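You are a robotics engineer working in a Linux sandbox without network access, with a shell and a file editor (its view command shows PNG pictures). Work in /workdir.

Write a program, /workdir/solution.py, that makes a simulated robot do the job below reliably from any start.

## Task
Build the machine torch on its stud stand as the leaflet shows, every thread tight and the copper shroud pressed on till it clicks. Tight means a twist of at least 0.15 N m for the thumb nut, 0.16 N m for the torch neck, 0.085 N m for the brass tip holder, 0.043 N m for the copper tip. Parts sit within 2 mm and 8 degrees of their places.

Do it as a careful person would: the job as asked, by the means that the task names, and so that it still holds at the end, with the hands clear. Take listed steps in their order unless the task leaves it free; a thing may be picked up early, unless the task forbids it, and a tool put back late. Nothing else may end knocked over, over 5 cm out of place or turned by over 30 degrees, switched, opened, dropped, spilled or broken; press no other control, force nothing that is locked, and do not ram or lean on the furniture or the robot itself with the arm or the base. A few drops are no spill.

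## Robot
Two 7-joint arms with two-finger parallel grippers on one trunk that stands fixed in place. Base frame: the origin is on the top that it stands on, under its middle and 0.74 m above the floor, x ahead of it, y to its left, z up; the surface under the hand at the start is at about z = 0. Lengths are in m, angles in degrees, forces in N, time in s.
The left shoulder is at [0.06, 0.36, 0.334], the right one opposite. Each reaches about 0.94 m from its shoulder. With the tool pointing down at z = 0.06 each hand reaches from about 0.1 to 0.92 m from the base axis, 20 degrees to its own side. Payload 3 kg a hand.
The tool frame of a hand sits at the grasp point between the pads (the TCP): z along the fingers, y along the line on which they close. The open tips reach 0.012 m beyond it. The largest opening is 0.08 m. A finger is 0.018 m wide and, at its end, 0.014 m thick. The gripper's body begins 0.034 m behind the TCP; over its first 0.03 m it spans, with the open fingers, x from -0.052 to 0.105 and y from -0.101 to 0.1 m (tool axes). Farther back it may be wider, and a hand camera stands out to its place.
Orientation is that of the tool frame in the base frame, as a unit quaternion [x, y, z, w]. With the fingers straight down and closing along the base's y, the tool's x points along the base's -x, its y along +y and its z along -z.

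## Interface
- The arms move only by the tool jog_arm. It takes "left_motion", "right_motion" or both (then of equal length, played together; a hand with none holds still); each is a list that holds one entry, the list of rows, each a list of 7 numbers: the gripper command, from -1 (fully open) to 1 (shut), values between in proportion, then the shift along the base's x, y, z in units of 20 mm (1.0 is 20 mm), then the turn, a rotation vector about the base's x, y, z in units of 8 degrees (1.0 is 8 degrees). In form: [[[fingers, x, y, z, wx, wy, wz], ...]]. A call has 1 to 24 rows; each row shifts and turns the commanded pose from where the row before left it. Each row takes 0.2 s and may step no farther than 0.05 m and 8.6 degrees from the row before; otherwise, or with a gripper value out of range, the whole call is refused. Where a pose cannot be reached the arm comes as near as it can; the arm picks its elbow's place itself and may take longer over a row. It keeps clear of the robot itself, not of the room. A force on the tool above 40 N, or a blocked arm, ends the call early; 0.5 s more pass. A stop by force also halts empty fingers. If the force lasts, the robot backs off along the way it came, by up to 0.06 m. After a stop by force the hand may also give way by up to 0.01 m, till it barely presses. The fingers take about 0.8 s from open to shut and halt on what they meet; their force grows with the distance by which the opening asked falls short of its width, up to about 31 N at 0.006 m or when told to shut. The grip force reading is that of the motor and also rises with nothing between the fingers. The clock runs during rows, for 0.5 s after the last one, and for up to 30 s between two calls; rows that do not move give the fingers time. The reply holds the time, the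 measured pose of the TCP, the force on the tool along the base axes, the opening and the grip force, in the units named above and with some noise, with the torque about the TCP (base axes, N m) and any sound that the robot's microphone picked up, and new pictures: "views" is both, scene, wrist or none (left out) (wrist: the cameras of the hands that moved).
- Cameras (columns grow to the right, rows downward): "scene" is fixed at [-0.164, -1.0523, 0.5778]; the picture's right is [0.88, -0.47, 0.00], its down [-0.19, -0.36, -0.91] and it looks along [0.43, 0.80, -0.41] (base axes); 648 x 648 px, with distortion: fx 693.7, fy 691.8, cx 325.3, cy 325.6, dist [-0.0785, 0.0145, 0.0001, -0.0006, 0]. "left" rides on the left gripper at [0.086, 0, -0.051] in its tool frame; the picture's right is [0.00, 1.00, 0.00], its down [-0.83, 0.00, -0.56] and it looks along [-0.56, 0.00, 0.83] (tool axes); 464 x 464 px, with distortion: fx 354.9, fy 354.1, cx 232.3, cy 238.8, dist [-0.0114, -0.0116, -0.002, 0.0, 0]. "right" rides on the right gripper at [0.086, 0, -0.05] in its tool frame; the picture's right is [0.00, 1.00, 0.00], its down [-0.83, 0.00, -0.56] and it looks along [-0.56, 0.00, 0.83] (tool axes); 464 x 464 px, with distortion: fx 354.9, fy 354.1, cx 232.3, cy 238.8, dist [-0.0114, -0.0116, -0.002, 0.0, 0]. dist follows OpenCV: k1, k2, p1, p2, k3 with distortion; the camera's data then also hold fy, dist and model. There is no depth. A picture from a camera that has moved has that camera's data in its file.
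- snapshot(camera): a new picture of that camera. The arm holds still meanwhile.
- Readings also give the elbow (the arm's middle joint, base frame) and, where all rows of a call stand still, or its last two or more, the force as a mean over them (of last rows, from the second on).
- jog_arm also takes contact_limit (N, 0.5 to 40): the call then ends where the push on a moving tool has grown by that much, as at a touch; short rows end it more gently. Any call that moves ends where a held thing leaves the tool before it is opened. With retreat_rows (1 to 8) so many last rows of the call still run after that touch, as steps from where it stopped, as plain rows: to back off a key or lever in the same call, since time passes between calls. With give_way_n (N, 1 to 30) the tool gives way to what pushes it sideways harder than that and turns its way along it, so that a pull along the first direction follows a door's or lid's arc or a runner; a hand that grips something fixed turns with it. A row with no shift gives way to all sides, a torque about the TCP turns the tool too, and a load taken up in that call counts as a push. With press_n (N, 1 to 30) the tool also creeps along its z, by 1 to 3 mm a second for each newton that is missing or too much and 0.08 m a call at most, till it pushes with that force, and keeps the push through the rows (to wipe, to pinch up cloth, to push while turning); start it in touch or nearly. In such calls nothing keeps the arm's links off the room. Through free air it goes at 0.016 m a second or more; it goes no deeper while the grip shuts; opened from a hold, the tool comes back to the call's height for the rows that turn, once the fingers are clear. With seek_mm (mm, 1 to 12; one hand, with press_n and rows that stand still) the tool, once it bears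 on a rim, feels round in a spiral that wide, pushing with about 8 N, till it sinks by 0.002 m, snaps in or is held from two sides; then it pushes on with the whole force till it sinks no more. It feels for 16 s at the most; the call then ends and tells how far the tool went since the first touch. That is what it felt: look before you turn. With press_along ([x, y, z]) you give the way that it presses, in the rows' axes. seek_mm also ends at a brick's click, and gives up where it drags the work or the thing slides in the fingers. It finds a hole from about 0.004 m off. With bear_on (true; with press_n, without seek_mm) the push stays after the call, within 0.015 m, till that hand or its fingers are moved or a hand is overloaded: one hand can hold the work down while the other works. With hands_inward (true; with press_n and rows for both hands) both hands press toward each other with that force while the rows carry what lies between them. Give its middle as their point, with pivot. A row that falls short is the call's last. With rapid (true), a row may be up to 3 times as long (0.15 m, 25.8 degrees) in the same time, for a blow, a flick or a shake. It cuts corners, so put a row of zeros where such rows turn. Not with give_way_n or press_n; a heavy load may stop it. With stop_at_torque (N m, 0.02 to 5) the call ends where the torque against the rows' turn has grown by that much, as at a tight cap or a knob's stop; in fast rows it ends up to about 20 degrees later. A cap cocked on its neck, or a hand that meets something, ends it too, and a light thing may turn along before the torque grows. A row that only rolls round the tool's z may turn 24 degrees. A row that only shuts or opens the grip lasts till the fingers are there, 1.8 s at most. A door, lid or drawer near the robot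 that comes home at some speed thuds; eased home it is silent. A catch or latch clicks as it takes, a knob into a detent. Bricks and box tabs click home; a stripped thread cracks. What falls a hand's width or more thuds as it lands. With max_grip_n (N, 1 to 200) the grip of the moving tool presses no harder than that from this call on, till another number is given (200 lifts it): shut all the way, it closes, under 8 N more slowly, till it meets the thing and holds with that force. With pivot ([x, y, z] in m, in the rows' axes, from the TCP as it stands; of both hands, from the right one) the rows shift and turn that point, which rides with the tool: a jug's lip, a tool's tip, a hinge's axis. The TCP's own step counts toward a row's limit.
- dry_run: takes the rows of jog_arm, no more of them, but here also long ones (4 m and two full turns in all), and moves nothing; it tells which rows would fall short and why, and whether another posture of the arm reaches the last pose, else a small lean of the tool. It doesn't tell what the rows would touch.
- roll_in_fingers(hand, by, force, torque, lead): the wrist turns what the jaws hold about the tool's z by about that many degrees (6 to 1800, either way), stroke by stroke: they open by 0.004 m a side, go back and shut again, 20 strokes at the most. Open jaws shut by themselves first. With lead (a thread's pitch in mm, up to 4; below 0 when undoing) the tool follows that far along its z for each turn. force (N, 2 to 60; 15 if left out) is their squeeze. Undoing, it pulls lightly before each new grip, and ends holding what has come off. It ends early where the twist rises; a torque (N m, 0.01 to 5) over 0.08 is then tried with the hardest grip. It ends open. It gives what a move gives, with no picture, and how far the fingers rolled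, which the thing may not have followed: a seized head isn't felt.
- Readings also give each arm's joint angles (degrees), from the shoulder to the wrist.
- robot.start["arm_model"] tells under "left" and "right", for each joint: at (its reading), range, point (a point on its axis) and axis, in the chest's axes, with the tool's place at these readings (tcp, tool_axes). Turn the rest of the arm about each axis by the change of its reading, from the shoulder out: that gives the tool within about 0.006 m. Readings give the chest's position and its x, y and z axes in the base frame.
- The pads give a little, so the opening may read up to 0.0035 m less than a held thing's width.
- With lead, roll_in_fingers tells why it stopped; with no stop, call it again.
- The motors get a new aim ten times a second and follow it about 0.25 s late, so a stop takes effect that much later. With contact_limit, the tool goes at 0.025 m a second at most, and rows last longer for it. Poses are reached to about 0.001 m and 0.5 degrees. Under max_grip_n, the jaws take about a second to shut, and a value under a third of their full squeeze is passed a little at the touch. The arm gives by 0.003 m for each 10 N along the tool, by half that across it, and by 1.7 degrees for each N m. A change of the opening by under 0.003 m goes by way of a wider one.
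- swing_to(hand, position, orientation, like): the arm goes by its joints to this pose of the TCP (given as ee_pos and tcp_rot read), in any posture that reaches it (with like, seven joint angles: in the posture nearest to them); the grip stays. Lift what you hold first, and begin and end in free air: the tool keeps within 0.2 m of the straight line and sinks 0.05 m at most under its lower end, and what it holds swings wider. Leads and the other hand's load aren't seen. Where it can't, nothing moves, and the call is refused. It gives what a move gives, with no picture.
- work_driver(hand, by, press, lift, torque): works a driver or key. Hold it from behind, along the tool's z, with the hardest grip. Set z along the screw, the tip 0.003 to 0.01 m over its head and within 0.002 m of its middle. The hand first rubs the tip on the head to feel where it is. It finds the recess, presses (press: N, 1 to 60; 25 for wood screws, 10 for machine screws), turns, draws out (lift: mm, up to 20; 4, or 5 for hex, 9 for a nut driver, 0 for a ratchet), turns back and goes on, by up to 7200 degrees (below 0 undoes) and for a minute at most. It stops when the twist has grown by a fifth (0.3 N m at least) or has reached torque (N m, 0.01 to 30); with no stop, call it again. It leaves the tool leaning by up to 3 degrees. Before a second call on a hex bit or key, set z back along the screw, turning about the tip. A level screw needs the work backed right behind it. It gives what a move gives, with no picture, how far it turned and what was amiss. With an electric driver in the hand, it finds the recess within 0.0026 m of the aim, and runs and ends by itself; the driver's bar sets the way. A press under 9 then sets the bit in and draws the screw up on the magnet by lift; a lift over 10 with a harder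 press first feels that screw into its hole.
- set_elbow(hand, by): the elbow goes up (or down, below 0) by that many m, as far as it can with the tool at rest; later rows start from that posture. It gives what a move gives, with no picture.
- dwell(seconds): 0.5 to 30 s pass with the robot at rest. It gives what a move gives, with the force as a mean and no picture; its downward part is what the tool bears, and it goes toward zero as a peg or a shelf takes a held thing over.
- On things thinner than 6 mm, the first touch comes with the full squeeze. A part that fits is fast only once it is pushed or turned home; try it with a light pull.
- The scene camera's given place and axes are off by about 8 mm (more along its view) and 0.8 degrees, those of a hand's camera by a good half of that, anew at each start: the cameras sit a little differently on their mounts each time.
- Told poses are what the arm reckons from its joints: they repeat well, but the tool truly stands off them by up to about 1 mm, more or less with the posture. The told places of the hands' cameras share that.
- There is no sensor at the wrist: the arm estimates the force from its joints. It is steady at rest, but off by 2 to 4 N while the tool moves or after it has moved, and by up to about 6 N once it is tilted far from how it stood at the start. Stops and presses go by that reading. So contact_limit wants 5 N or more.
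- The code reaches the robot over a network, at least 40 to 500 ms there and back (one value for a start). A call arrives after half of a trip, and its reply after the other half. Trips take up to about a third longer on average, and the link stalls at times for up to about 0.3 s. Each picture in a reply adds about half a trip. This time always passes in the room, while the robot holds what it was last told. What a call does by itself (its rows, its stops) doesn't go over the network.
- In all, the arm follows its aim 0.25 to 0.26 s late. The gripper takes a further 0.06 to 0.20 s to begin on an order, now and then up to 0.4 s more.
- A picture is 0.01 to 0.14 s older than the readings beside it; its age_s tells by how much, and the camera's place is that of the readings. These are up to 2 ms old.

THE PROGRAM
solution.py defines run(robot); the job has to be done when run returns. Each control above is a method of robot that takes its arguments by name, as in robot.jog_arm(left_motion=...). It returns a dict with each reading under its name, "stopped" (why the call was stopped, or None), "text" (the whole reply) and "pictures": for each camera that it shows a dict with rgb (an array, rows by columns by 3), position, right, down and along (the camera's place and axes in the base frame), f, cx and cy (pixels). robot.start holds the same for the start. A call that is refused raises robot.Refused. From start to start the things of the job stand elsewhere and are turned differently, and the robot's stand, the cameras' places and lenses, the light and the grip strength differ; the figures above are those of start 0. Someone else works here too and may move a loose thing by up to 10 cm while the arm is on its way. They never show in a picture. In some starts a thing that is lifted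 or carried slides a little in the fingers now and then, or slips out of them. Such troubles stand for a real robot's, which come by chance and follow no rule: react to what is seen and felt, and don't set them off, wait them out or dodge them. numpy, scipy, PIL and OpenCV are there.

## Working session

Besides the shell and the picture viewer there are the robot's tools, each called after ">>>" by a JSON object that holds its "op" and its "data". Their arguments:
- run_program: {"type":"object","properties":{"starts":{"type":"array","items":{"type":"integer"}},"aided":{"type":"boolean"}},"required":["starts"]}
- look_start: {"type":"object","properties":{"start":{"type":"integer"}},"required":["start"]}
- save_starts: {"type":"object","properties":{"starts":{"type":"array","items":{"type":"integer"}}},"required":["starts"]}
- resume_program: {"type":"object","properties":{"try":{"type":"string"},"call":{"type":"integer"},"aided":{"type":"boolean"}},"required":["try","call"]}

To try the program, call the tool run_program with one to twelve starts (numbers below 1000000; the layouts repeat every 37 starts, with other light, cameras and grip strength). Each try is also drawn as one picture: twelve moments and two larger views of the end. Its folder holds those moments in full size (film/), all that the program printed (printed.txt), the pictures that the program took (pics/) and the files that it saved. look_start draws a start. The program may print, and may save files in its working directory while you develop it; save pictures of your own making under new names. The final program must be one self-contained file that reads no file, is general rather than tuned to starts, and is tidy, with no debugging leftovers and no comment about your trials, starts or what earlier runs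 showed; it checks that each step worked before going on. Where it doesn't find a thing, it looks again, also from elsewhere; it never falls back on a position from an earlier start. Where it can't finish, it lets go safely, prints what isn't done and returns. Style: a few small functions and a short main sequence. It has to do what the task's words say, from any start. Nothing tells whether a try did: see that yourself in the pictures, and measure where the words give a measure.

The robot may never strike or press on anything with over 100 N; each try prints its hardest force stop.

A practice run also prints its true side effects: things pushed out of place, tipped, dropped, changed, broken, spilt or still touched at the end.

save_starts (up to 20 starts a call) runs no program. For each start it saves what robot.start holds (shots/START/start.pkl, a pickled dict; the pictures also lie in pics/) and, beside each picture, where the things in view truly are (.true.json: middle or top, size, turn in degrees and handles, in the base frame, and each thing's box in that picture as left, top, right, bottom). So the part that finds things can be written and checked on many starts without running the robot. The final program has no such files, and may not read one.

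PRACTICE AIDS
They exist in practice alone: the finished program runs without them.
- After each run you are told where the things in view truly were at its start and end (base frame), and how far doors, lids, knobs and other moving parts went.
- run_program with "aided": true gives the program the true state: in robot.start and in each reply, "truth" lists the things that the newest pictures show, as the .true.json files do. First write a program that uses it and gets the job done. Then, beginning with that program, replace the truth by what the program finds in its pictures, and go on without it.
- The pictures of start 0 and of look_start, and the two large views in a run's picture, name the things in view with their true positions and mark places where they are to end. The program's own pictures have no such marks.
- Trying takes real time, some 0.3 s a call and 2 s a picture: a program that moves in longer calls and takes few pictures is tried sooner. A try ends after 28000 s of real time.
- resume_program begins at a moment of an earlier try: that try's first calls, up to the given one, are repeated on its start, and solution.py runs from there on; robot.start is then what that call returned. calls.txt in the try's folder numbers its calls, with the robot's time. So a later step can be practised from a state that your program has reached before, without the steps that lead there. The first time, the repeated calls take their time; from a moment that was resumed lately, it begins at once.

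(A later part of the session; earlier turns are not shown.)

```bash
cd /workdir; ls; wc -l src/*; cat mk.sh; cat src/a_geom.py src/d_arm.py
```

```text
dev
known
known_fake
known_new
known_old
mk.sh
pics
runs
shots
solution.py
src
src_old1
src_old2
src_old3
src_old4
start0
    94 src/a_geom.py
   250 src/b_shapes.py
   415 src/c_vision.py
   422 src/d_arm.py
   214 src/e_eyes.py
   312 src/f_plan.py
   294 src/g_work.py
   275 src/h_build.py
  2276 total
#!/bin/bash
# no argument: /tmp/sol.py for offline use; with dev/main.py: solution.py for tries
cd /workdir; cat src/*.py dev/harness.py > /tmp/sol.py; python3 -m py_compile /tmp/sol.py
[ -n "$1" ] && cat /tmp/sol.py "$@" > solution.py; true
"""Builds the machine torch on its stud stand, by the leaflet's twelve steps."""
import math
from dataclasses import dataclass, replace
from functools import cached_property, lru_cache
from itertools import islice

import cv2
import numpy as np
from scipy.optimize import least_squares
from scipy.spatial.transform import Rotation

X, Y, UP = np.eye(3)
MM = 0.001


class Failed(Exception):
    """The job cannot go on."""


class Mishap(Exception):
    """Something went wrong that another try may put right."""


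# ------------------------------------------------------------------ geometry

def unit(v):
    v = np.asarray(v, float)
    return v / np.maximum(np.linalg.norm(v, axis=-1, keepdims=True), 1e-12)


def turn(axis, degrees):
    """Rotation matrices, for one angle or many."""
    return Rotation.from_rotvec(unit(axis) * np.asarray(degrees, float)[..., None], degrees=True).as_matrix()


def turn_of(R):
    """The rotation vector of R, in degrees."""
    return Rotation.from_matrix(R).as_rotvec(degrees=True)


def angle(a, b):
    return math.degrees(math.acos(np.clip(unit(a) @ unit(b), -1, 1)))


def shortest_turn(a, b):
    axis = np.cross(a, b)
    if np.linalg.norm(axis) < 1e-9:
        axis = np.cross(a, [0.3, 0.5, 0.8])
    return turn(axis, angle(a, b))


def heading(degrees):
    return np.array([math.cos(math.radians(degrees)), math.sin(math.radians(degrees)), 0.0])


def pose(p=(0, 0, 0), R=np.eye(3)):
    """Poses as 4 by 4 matrices, one or many."""
    T = np.zeros(np.broadcast_shapes(np.shape(p)[:-1], np.shape(R)[:-2]) + (4, 4))
    T[..., :3, :3], T[..., :3, 3], T[..., 3, 3] = R, p, 1
    return T


def frame(p, z, x):
    """The pose at p with the given z axis and its x axis as near to x as can be."""
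    z = unit(z)
    y = unit(np.cross(z, x))
    return pose(p, np.column_stack([np.cross(y, z), y, z]))


def inv(T):
    return np.linalg.inv(T)


def apply(T, points):
    return np.asarray(points) @ np.swapaxes(T[..., :3, :3], -1, -2) + (T[:3, 3] if T.ndim == 2 else T[:, None, :3, 3])


def shifted(T, by):
    return pose(T[..., :3, 3] + by, T[..., :3, :3])


def nudged(T, step):
    """T shifted by step[:3] and turned about its own origin by step[3:] (radians)."""
    return pose(T[:3, 3] + step[:3], cv2.Rodrigues(np.asarray(step[3:], float))[0] @ T[:3, :3])


def apart(A, B):
    """Distance and angle between two poses."""
    return np.linalg.norm(A[:3, 3] - B[:3, 3]), np.linalg.norm(turn_of(A[:3, :3] @ B[:3, :3].T))


def grid(*axes):
    """All combinations of the values, one to a row."""
    return np.stack(np.meshgrid(*axes, indexing="ij"), -1).reshape(-1, len(axes))

# ------------------------------------------------------------------ arms

def balls(xs, ys, zs, r):
    return [(x * MM, y * MM, z * MM, r * MM) for x in xs for y in ys for z in zs]


HAND_BALLS = np.array(
    balls((-9, 9), range(-88, 89, 16), (-46,), 13) + balls((0,), range(-80, 81, 20), (-62, -82), 23)
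    + balls((-41,), (-12, 0, 12), (-44, -56), 13) + balls((92,), (0,), (-56,), 24) + balls((55,), (0,), (-74,), 14)
    + balls((0,), (0,), (-130, -165, -200, -240), 47) + balls((0,), (-60, 60), (-123,), 30))
FINGER_BALLS = np.array(
    balls((-6, 0, 6), (3, 7, 11), (9,), 3) + balls((-8, 0, 8), (0.5,), (11.5,), 0.5) + balls((-5, 5), (4, 10), (3, -4), 4.3)
    + balls((-4, 4), (12,), (-13,), 6.5) + balls((-4, 4), (16,), (-21,), 6.5) + balls((-4, 4), (20,), (-29,), 6.5))
POST_BALLS = np.array(balls((0,), (0,), (20, 60), 50) + balls((50,), (0,), (80,), 35)
                      + [ball for z in range(100, 800, 30) for ball in balls((12 - 0.22 * z,), (0,), (z,), 26)])
LINK_RADII = np.array([90, 98, 74, 74, 62, 62, 62, 60, 60, 60, 60, 60, 58, 58, 58, 43, 43, 43, 53, 56]) * MM
GUARD = 0.014   # the robot lets its parts come no nearer to each other
TRUNK_LINKS, WRIST_LINKS = 10, 15   # balls before the first never meet the table; the hand may meet them
ELBOWS = np.array([[-0.7 * bend, 15, bend, 120, 0, 50, 0] for bend in (0, -35, 35, -75, 75)]
                  + [[side * 10, 25, side * 10, 150, side * 145, -10, 0] for side in (-1, 1)])   # wrist turned over


def gripper_balls(gap):
    finger = FINGER_BALLS + [0, gap / 2, 0, 0]
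    return np.vstack([finger, finger * [1, -1, 1, 1], HAND_BALLS])


def ball_gap(a, ra, b, rb):
    """The least gap between two sets of balls, for each posture of a batch."""
    square = (a * a).sum(-1)[..., :, None] + (b * b).sum(-1)[..., None, :] - 2 * a @ np.swapaxes(b, -1, -2)
    return (np.sqrt(np.maximum(square, 0)) - ra[:, None] - rb).min(axis=(-1, -2))


class Chain:
    """The kinematics of one arm, for batches of postures (joint angles in degrees)."""

    def __init__(self, model, chest):
        self.zero = np.array(model["at"])
        self.low, self.high = np.array(model["range"]).T
        self.points = apply(chest, model["point"])
        self.axes = unit(np.array(model["axis"]) @ chest[:3, :3].T)
        x, _, z = np.array(model["tool_axes"])
        self.tool = chest @ frame(model["tcp"], z, x)
        self.clockwise = np.sign(self.axes[6] @ self.tool[:3, 2])   # the way in which the last joint does up a thread

    def forward(self, Q):
        """Tool poses, joint points and joint axes."""
        turns = np.radians(np.atleast_2d(Q) - self.zero)[:, :, None, None]
        T = np.tile(np.eye(4), (len(turns), 1, 1))
        points, axes = [], []
        for i, (point, axis) in enumerate(zip(self.points, self.axes)):
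            points.append(T[:, :3, :3] @ point + T[:, :3, 3])
            axes.append(T[:, :3, :3] @ axis)
            K = np.zeros((4, 4))
            K[:3, :3], K[:3, 3] = np.cross(np.eye(3), axis), np.cross(point, axis)
            T = T @ (np.eye(4) + np.sin(turns[:, i]) * K + (1 - np.cos(turns[:, i])) * (K @ K))
        return T @ self.tool, np.stack(points, 1), np.stack(axes, 1)

    def solve(self, goals, Q, rounds=4, free=False):
        """Postures near Q that reach the goals, and which of them do. If free, the last joint may wrap round."""
        Q = np.array(Q, float)
        for i in range(rounds + 1):
            T, points, axes = self.forward(Q)
            twist = Rotation.from_matrix(goals[:, :3, :3] @ np.swapaxes(T[:, :3, :3], 1, 2)).as_rotvec()
            error = np.hstack([goals[:, :3, 3] - T[:, :3, 3], 0.3 * twist])
            if i == rounds:
                break
            J = np.concatenate([np.cross(axes, T[:, None, :3, 3] - points), 0.3 * axes], axis=2)
            eased = J * np.array([1, 1, 0.05 if free else 1, 1, 1, 1, 1])[:, None]
            square = np.swapaxes(J, 1, 2) @ eased + 1e-4 * np.eye(6)
            step = np.degrees(eased @ np.linalg.solve(square, error[..., None]))[..., 0]
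            Q += step * np.minimum(1, 35 / np.maximum(np.abs(step).max(1, keepdims=True), 1e-9))
            Q[:, :6] = np.clip(Q[:, :6], self.low[:6] + 2, self.high[:6] - 2)
        if free:
            middle = (self.low[6] + self.high[6]) / 2
            Q[:, 6] = (Q[:, 6] - middle + 180) % 360 - 180 + middle
        return Q, (np.linalg.norm(error, axis=1) < 0.4 * MM) & (self.slack(Q) > 1.5)

    def slack(self, Q):
        return np.minimum(Q - self.low, self.high - Q).min(-1)

    def wound(self, Q):
        """How far the last joint has gone clockwise from its stop."""
        return (Q[..., 6] - (self.low[6] if self.clockwise > 0 else self.high[6])) * self.clockwise

    def postures(self, goals, seeds=ELBOWS):
        """Postures for each goal, one from each seed that leads there: (index of the goal, posture)."""
        index = np.repeat(np.arange(len(goals)), len(seeds))
        wrist = goals[index, :3, 3] - 0.2 * goals[index, :3, 2] - self.points[1]
        Q = np.tile(seeds, (len(goals), 1))
        Q[:, 0] += np.degrees(np.arctan2(wrist[:, 1], wrist[:, 0])) * self.axes[0, 2]
        T = self.forward(Q)[0]
        x = np.einsum("nij,ni->nj", T[:, :3, :3], goals[index, :3, 0])
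        Q[:, 6] += np.degrees(np.arctan2(x[:, 1], x[:, 0])) * self.clockwise
        Q, good = self.solve(goals[index], Q, rounds=18, free=True)
        return index[good], Q[good]

    def links(self, Q):
        """Tool poses and the middles of the balls that stand for the links, from the foot to the wrist."""
        T, P, A = self.forward(Q)
        shoulder, upper, elbow, wrist = P[:, 1], P[:, 2], P[:, 3], P[:, 5]
        fore = wrist + ((elbow - wrist) * A[:, 4]).sum(1, keepdims=True) * A[:, 4]
        foot, aside = shoulder * [1, 1, 0], A[:, 5] * self.axes[0, 2]   # the arms are mirror images
        middles = [foot + [0, 0, 0.05], foot + [-0.08, 0, 0.05], foot + 0.14 * UP, foot + 0.21 * UP]
        middles += [shoulder + s * A[:, 1] for s in (-0.07, 0, 0.07)]
        middles += [shoulder + t * (upper - shoulder) for t in (0.35, 0.55, 0.75)]
        middles += [elbow + s * A[:, 3] for s in (-0.055, 0.055)]
        middles += [fore + t * (wrist - fore) for t in (0.15, 0.3, 0.43)]
        middles += [fore + t * (wrist - fore) + 0.075 * aside for t in (0.55, 0.7, 0.85)]
        middles += [wrist + s * aside for s in (0.08, 0.02)]
        return T, np.stack(middles, 1)


class Arm:
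    """One arm: its readings, what it holds, how near it comes to things, and its moves."""

    def __init__(self, cell, side):
        self.cell, self.side = cell, side
        start = cell.readings
        self.chain = Chain(start["arm_model"][side], pose(start["chest position"], np.array(start["chest axes"]).T))
        self.foot = self.chain.points[1] * [1, 1, 0]
        self.aim, self.opening = self.T, self.gap   # what the arm and the fingers were last told
        self.load = None        # the held thing, with its pose in the tool frame
        self.up = -UP           # the way up in the tool frame, when the load was last measured
        self.mount = np.eye(4)  # the camera's true pose in the frame of its told one
        self.white = None       # the table's colour, as the camera sees it

    def reading(self, name):
        return np.array(self.cell.readings[f"{self.side}_{name}"])

    @property
    def q(self):
        return self.reading("joint angles")

    @property
    def T(self):
        return pose(self.reading("ee_pos"), Rotation.from_quat(self.reading("tcp_rot")).as_matrix())

    @property
    def gap(self):
        return float(self.reading("finger_gap"))

    @property
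    def carried(self):
        """A list of the held thing, as it is in the room."""
        return [] if self.load is None else [Thing(self.load.kind, self.T @ self.load.T)]

    @property
    def other(self):
        return next(arm for arm in self.cell.arms if arm is not self)

    def body(self, Q, gap, tool=None):
        """Middles and radii of the balls of the links and the gripper."""
        T, links = self.chain.links(Q)
        T = T if tool is None else tool[None]
        hand = gripper_balls(gap)
        middles = hand[:, :3] @ np.swapaxes(T[:, :3, :3], 1, 2) + T[:, None, :3, 3]
        return np.concatenate([links, middles], axis=1), np.r_[LINK_RADII, hand[:, 3]]

    def robot_gap(self, Q, opening=None, other_q=None):
        """The gap to the robot's own body, for each posture."""
        P, r = self.body(Q, self.opening if opening is None else opening)
        big = r > 0.012
        big[len(LINK_RADII):len(LINK_RADII) + 2 * len(FINGER_BALLS):6] = True
        P, r = P[:, big], r[big]
        theirs, their_r = self.other.body(self.other.q if other_q is None else other_q, self.other.opening)
        fixed, fixed_r = np.vstack([theirs[0, big], POST_BALLS[:, :3]]), np.r_[their_r[big], POST_BALLS[:, 3]]
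        own = ball_gap(P[:, :TRUNK_LINKS - 1], r[:TRUNK_LINKS - 1], P[:, WRIST_LINKS + 1:], r[WRIST_LINKS + 1:])
        return np.minimum(own, ball_gap(P[:, 7:], r[7:], fixed, fixed_r))

    def room_gap(self, Q):
        """The gap of the arm and its load to the table and the things on it, for each posture."""
        P, r = self.body(Q, self.opening)
        gap = (self.cell.distance(P[:, TRUNK_LINKS:], (), 0.1) - r[TRUNK_LINKS:]).min(1)
        if self.load is not None:
            corners = apply(self.chain.forward(Q)[0] @ self.load.T, self.load.shape.corners)
            gap = np.minimum(gap, self.cell.distance(corners).min(1))
        return gap

    # -- moves

    def rows(self, goal, speed=1.0):
        shift, twist = goal[:3, 3] - self.aim[:3, 3], turn_of(goal[:3, :3] @ self.aim[:3, :3].T)
        n = max(1, math.ceil(max(np.linalg.norm(shift) / 0.03, np.linalg.norm(twist) / 8) / speed))
        return [[1 - self.opening / 0.04, *(shift / n / 0.02).tolist(), *(twist / n / 8).tolist()]] * n

    def jog(self, rows, **options):
        for i in range(0, len(rows), 24):
            reply = self.cell.call("jog_arm", **{self.side + "_motion": [rows[i:i + 24]]}, **options)
            step = np.sum(rows[i:i + 24], axis=0)[1:] * np.repeat([0.02, math.radians(8)], 3)
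            if "row's line" in str(reply["stopped"]):
                self.aim = shifted(self.aim, unit(step[:3]) * (unit(step[:3]) @ (self.T - self.aim)[:3, 3]))
            elif reply["stopped"] or "press_n" in options or "out of reach" in reply["text"]:
                self.aim = self.T
            else:
                self.aim = nudged(self.aim, step)
            self.check_load(reply)
            if reply["stopped"]:
                break
        return reply

    def check_load(self, reply):
        """After a stop or a change of the opening, feels whether the load is still between the fingers."""
        if self.load is not None and (reply["stopped"] or self.gap < self.load.shape.width - 4 * MM):
            self.cell.call("jog_arm", **{self.side + "_motion": [[[1, 0, 0, 0, 0, 0, 0]]]})
            if self.gap < 3 * MM:
                kind, self.load, self.cell.last_seen = self.load.kind, None, self.T[:3, 3] * [1, 1, 0]
                raise Mishap(f"the {kind} slipped out of the fingers")

    def slide(self, goal, speed=1.0, **options):
        """Goes straight to the goal."""
        return self.jog(self.rows(goal, speed), **options)

    def reach(self, goal, **options):
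        """Goes straight to the goal and makes sure that it got there."""
        self.slide(goal, **options)
        if apart(self.T, goal)[0] > 2 * MM:
            raise Mishap(f"the {self.side} hand is held up")

    def back_off(self, by, speed=1.0):
        self.slide(self.aim @ pose([0, 0, -by]), speed)

    def set_fingers(self, opening, **options):
        self.opening = float(np.clip(opening, 0, 0.08))
        return self.jog([[1 - self.opening / 0.04, 0, 0, 0, 0, 0, 0]], **options)

    def follow(self, Q, goals, steps=5):
        """The postures in which the arm gets from Q straight to the goals, and which of them it reaches."""
        T = self.chain.forward(Q)[0]
        twist = Rotation.from_matrix(goals[:, :3, :3] @ np.swapaxes(T[:, :3, :3], 1, 2)).as_rotvec()
        good, trail = np.ones(len(T), bool), []
        for t in np.linspace(0, 1, steps + 1)[1:]:
            between = T + t * (goals - T)
            between[:, :3, :3] = Rotation.from_rotvec(t * twist).as_matrix() @ T[:, :3, :3]
            Q, reached = self.chain.solve(between, np.atleast_2d(Q), rounds=3)
            good &= reached
            trail.append(Q)
        return np.stack(trail, 1), good

    def ways_in(self, goals, starts, opening):
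        """Postures at the starts from which the arm goes straight to the goals: (index of the goal, posture, cost)."""
        index, Q = self.chain.postures(goals)
        if not len(Q):
            return index, Q, np.zeros(0)
        trail, good = self.follow(Q, starts[index], 3)
        first, resting = trail[:, -1], self.other.rest(goals[0, :3, 3])
        links = self.chain.links(Q)[1][:, TRUNK_LINKS:]
        room = (self.cell.distance(links, (), 0.1) - LINK_RADII[TRUNK_LINKS:]).min(1)
        near = np.minimum(self.robot_gap(Q, opening, resting), self.robot_gap(first, opening, resting))
        cost = self.effort(first) + np.maximum(0, 12 - self.chain.slack(Q)) / 6 + np.maximum(0, 0.03 - near) * 150
        good &= (room > 0.008) & (near > GUARD) & (self.chain.slack(Q) > 3)
        return index[good], first[good], cost[good]

    def margin(self, Q, other_q=None):
        """By how much the postures keep clearer than a free move needs."""
        return np.minimum(self.room_gap(Q) - 0.026, self.robot_gap(Q, None, other_q) - 0.02)

    def leg_is_clear(self, a, b):
        Q = np.linspace(a, b, 3 + int(np.abs(b - a).max() / 2.5))
        T = self.chain.forward(Q)[0]
        z, margin = T[:, 2, 3], self.margin(Q)
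        from_end = [np.linalg.norm(T[:, :3, 3] - T[i, :3, 3], axis=1) for i in (0, -1)]
        need = np.minimum(0, np.minimum(margin[0] + 0.2 * from_end[0], margin[-1] + 0.2 * from_end[1]) - 0.002)
        return (margin >= need).all() and z.min() > min(z[0], z[-1]) - 0.04

    def stations(self, q):
        """Postures above q, by way of which the arm may leave or reach it."""
        T = self.chain.forward(q)[0][0]
        toward = unit((self.foot + [0.35, 0, 0] - T[:3, 3]) * [1, 1, 0])
        goals = np.array([shifted(T, h * (UP + k * toward)) for h in (0.04, 0.08, 0.14, 0.22, 0.32) for k in (0, 0.6)])
        trail, good = self.follow(np.tile(q, (len(goals), 1)), goals)
        raised = q - np.outer([8, 16, 30], np.eye(7)[1])
        return [s for s in (*trail[good, -1], *raised) if self.margin(s)[0] > 0 and self.leg_is_clear(q, s)]

    def route(self, goal):
        """Postures that lead to the goal by clear legs, or None. Ways grow from both ends till two of them meet."""
        if self.leg_is_clear(self.q, goal):
            return [goal]
        outs, ins = ([[q]] + [[q, station] for station in self.stations(q)] for q in (self.q, goal))
        pairs = sorted(((i, j) for i in range(len(outs)) for j in range(len(ins))), key=lambda ij: max(ij) + sum(ij))
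        for i, j in pairs[1:40]:
            if self.leg_is_clear(outs[i][-1], ins[j][-1]):
                return outs[i][1:] + ins[j][::-1]
        rng, middle = np.random.default_rng(0), (self.q + goal) / 2 * [1, 0, 1, 0, 1, 0, 1] + [0, 0, 0, 100, 0, 70, 0]
        for ways, others in [(outs, ins), (ins, outs)] * 100:
            way = ways[rng.integers(len(ways))]
            via = way[-1] + rng.random() * (rng.random(7) < 0.6) * (middle - way[-1] + rng.normal(0, 30, 7))
            if self.chain.slack(via) > 4 and self.margin(via)[0] > 0 and self.leg_is_clear(way[-1], via):
                ways.append(way + [via])
                nearest = min(others, key=lambda other: np.abs(other[-1] - via).sum())
                if self.leg_is_clear(via, nearest[-1]):
                    return ways[-1][1:] + nearest[::-1] if ways is outs else nearest[1:] + ways[-1][::-1]
        return None

    def swing_to(self, q):
        """Tells whether the robot agreed to swing to the posture."""
        T = self.chain.forward(q)[0][0]
        try:
            reply = self.cell.call("swing_to", hand=self.side, position=T[:3, 3].tolist(), like=q.tolist(),
                                   orientation=Rotation.from_matrix(T[:3, :3]).as_quat().tolist())
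        except self.cell.robot.Refused:
            return False
        self.aim = self.T if reply["stopped"] else T
        self.check_load(reply)
        return True

    def swing(self, end):
        """Goes by its joints straight to the posture, by rows where a swing is refused. Tells whether it got there."""
        legs = math.ceil(np.abs((end - self.q) / [50, 50, 50, 50, 70, 70, 150]).max())
        stops = np.linspace(self.q, end, 4 * legs + 1)[1:]
        while len(stops):
            done = next((n for n in range(min(4, len(stops)), 0, -1) if self.swing_to(stops[n - 1])), 0)
            goal, stops = self.chain.forward(stops[max(0, done - 1)])[0][0], stops[max(1, done):]
            if not done:
                self.slide(goal)
            if self.cell.readings["stopped"] or apart(self.T, goal)[0] > 0.01:
                return False
        return True

    def travel(self, goal):
        """Swings to the posture by a clear way. Tells whether it got there."""
        route = self.route(goal)
        return route is not None and all(self.swing(end) for end in route)

    def effort(self, Q):
        """What speaks against each posture: a long way, a joint near its end, the elbow aside, the wrist turned over."""
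        way = np.abs((Q - self.q) * [1, 1, 1, 1, 0.6, 0.6, 0.35]).max(1)
        return way / 100 + np.maximum(0, 12 - self.chain.slack(Q)) / 12 + np.abs(Q[:, 2]) / 80 + (np.abs(Q[:, 4]) / 130) ** 2

    def go_to_any(self, goals, costs=None):
        """Travels to the easiest of the goals that is clear. Gives its index, or None."""
        goals = np.array(goals)
        index, Q = self.chain.postures(goals)
        trail, near = self.follow(np.tile(self.q, (len(goals), 1)), goals)
        index, Q = np.r_[index, np.flatnonzero(near)], np.vstack([Q, trail[near, -1]])
        if not len(Q):
            return None
        cost = self.effort(Q) + (0 if costs is None else np.asarray(costs)[index])
        cost[self.margin(Q) < -0.008] = np.inf
        for k in np.argsort(cost)[:5]:
            if np.isfinite(cost[k]) and self.travel(Q[k]):
                return index[k]
        return None

    def unease(self, point):
        """How badly the arm is placed for work at the point."""
        reach = np.linalg.norm((point - self.foot)[:2])
        return max(0.36 - reach, 1.5 * (reach - 0.55), 0) + 0.08 * (self.bearing < self.other.bearing)

    @property
    def bearing(self):
        """The way in which the arm points: 0 is straight ahead, below 0 is outward."""
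        return self.q[0] + self.q[2]

    def rest(self, point):
        """A posture that is out of the way while the other arm works at the point."""
        toward = math.degrees(math.atan2(point[1] - self.foot[1], point[0] - self.foot[0])) * self.chain.axes[0, 2]
        return np.array([np.clip(toward - 110, -150, -50), 10, 0, 120, 0, 50, -45])

    def make_room(self, point):
        rest = self.rest(point)
        if np.abs(self.q - rest)[[1, 3, 5]].max() > 12 or self.bearing > rest[0] + 12:
            if not self.travel(np.r_[rest[:6], self.q[6]]) and not self.travel(rest):
                raise Mishap(f"the {self.side} arm finds no way to its resting place")


class Cell:
    """The robot and what is known of the things around it."""

    def __init__(self, robot):
        self.robot, self.readings = robot, dict(robot.start)
        self.things = []        # all that is known to stand on the table
        self.built = []         # of these, the stand and the parts that are in their places
        self.in_work = None     # the part that is on its place but not yet checked or tight
        self.mistaken = []      # what a closer look did not bear out
        self.last_seen = None   # the place where a part went missing
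        self.clicked = False    # whether a click was heard since a part began to go on
        self.mishaps = 0
        self.arms = [Arm(self, "left"), Arm(self, "right")]
        feet = [np.column_stack([arm.chain.links(arm.q)[1][0, :4], LINK_RADII[:4]]) for arm in self.arms]
        self.fixed = np.vstack(feet + [POST_BALLS[:16]])   # balls of those parts of the robot that never move

    def call(self, name, **arguments):
        reply = getattr(self.robot, name)(**arguments)
        self.readings.update(reply)
        self.clicked = "snap" in str(reply.get("heard")) or "click" in str(reply.get("heard")) or self.clicked
        return reply

    @property
    def loose(self):
        return [thing for thing in self.things if thing.kind in PARTS and thing not in self.built]

    def whim(self, count):
        """Random costs that grow with the mishaps of the present step, so that a new try goes another way."""
        return np.random.default_rng(self.mishaps).random(count) * min(self.mishaps, 3)

    def around(self, thing):
        """The other things that are near enough to hide it."""
        return [other for other in self.things
                if other is not thing and other.distance(thing.middle[None], 0.3)[0] < 0.1 + thing.shape.size]

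    def hand_gap(self, tools, gap, skip=(), within=0.012):
        """How near a gripper with that opening comes to the table, the things and the robot's base, at each tool pose."""
        hand = gripper_balls(gap)
        P = hand[:, :3] @ np.swapaxes(tools[:, :3, :3], 1, 2) + tools[:, None, :3, 3]
        small = hand[:, 3] < 0.01
        return np.minimum(within, np.min([
            (self.distance(P[:, small], skip, within + 0.007) - hand[small, 3]).min(1),
            (self.distance(P[:, ~small], skip, within + 0.05) - hand[~small, 3]).min(1) - 0.002,
            ball_gap(P[:, ~small], hand[~small, 3], self.fixed[:, :3], self.fixed[:, 3]) - GUARD], axis=0))

    def elbow_room(self, P):
        """How far the points are from the nearest of the arms' feet and the post between them, seen from above."""
        return np.min([np.linalg.norm((P - foot)[..., :2], axis=-1) for foot in (self.arms[0].foot, self.arms[1].foot, 0 * X)], axis=0)

    def distance(self, P, skip=(), within=0.05):
        """How far the points are from the table, the wall behind it and the things."""
        low, high = P.reshape(-1, 3).min(0) - within, P.reshape(-1, 3).max(0) + within
        gaps = [thing.distance(P, within) for thing in self.things
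                if thing not in skip and (thing.box[0] < high).all() and (thing.box[1] > low).all()]
        return np.min(gaps + [P[..., 2], 0.74 - P[..., 0]], axis=0)
```

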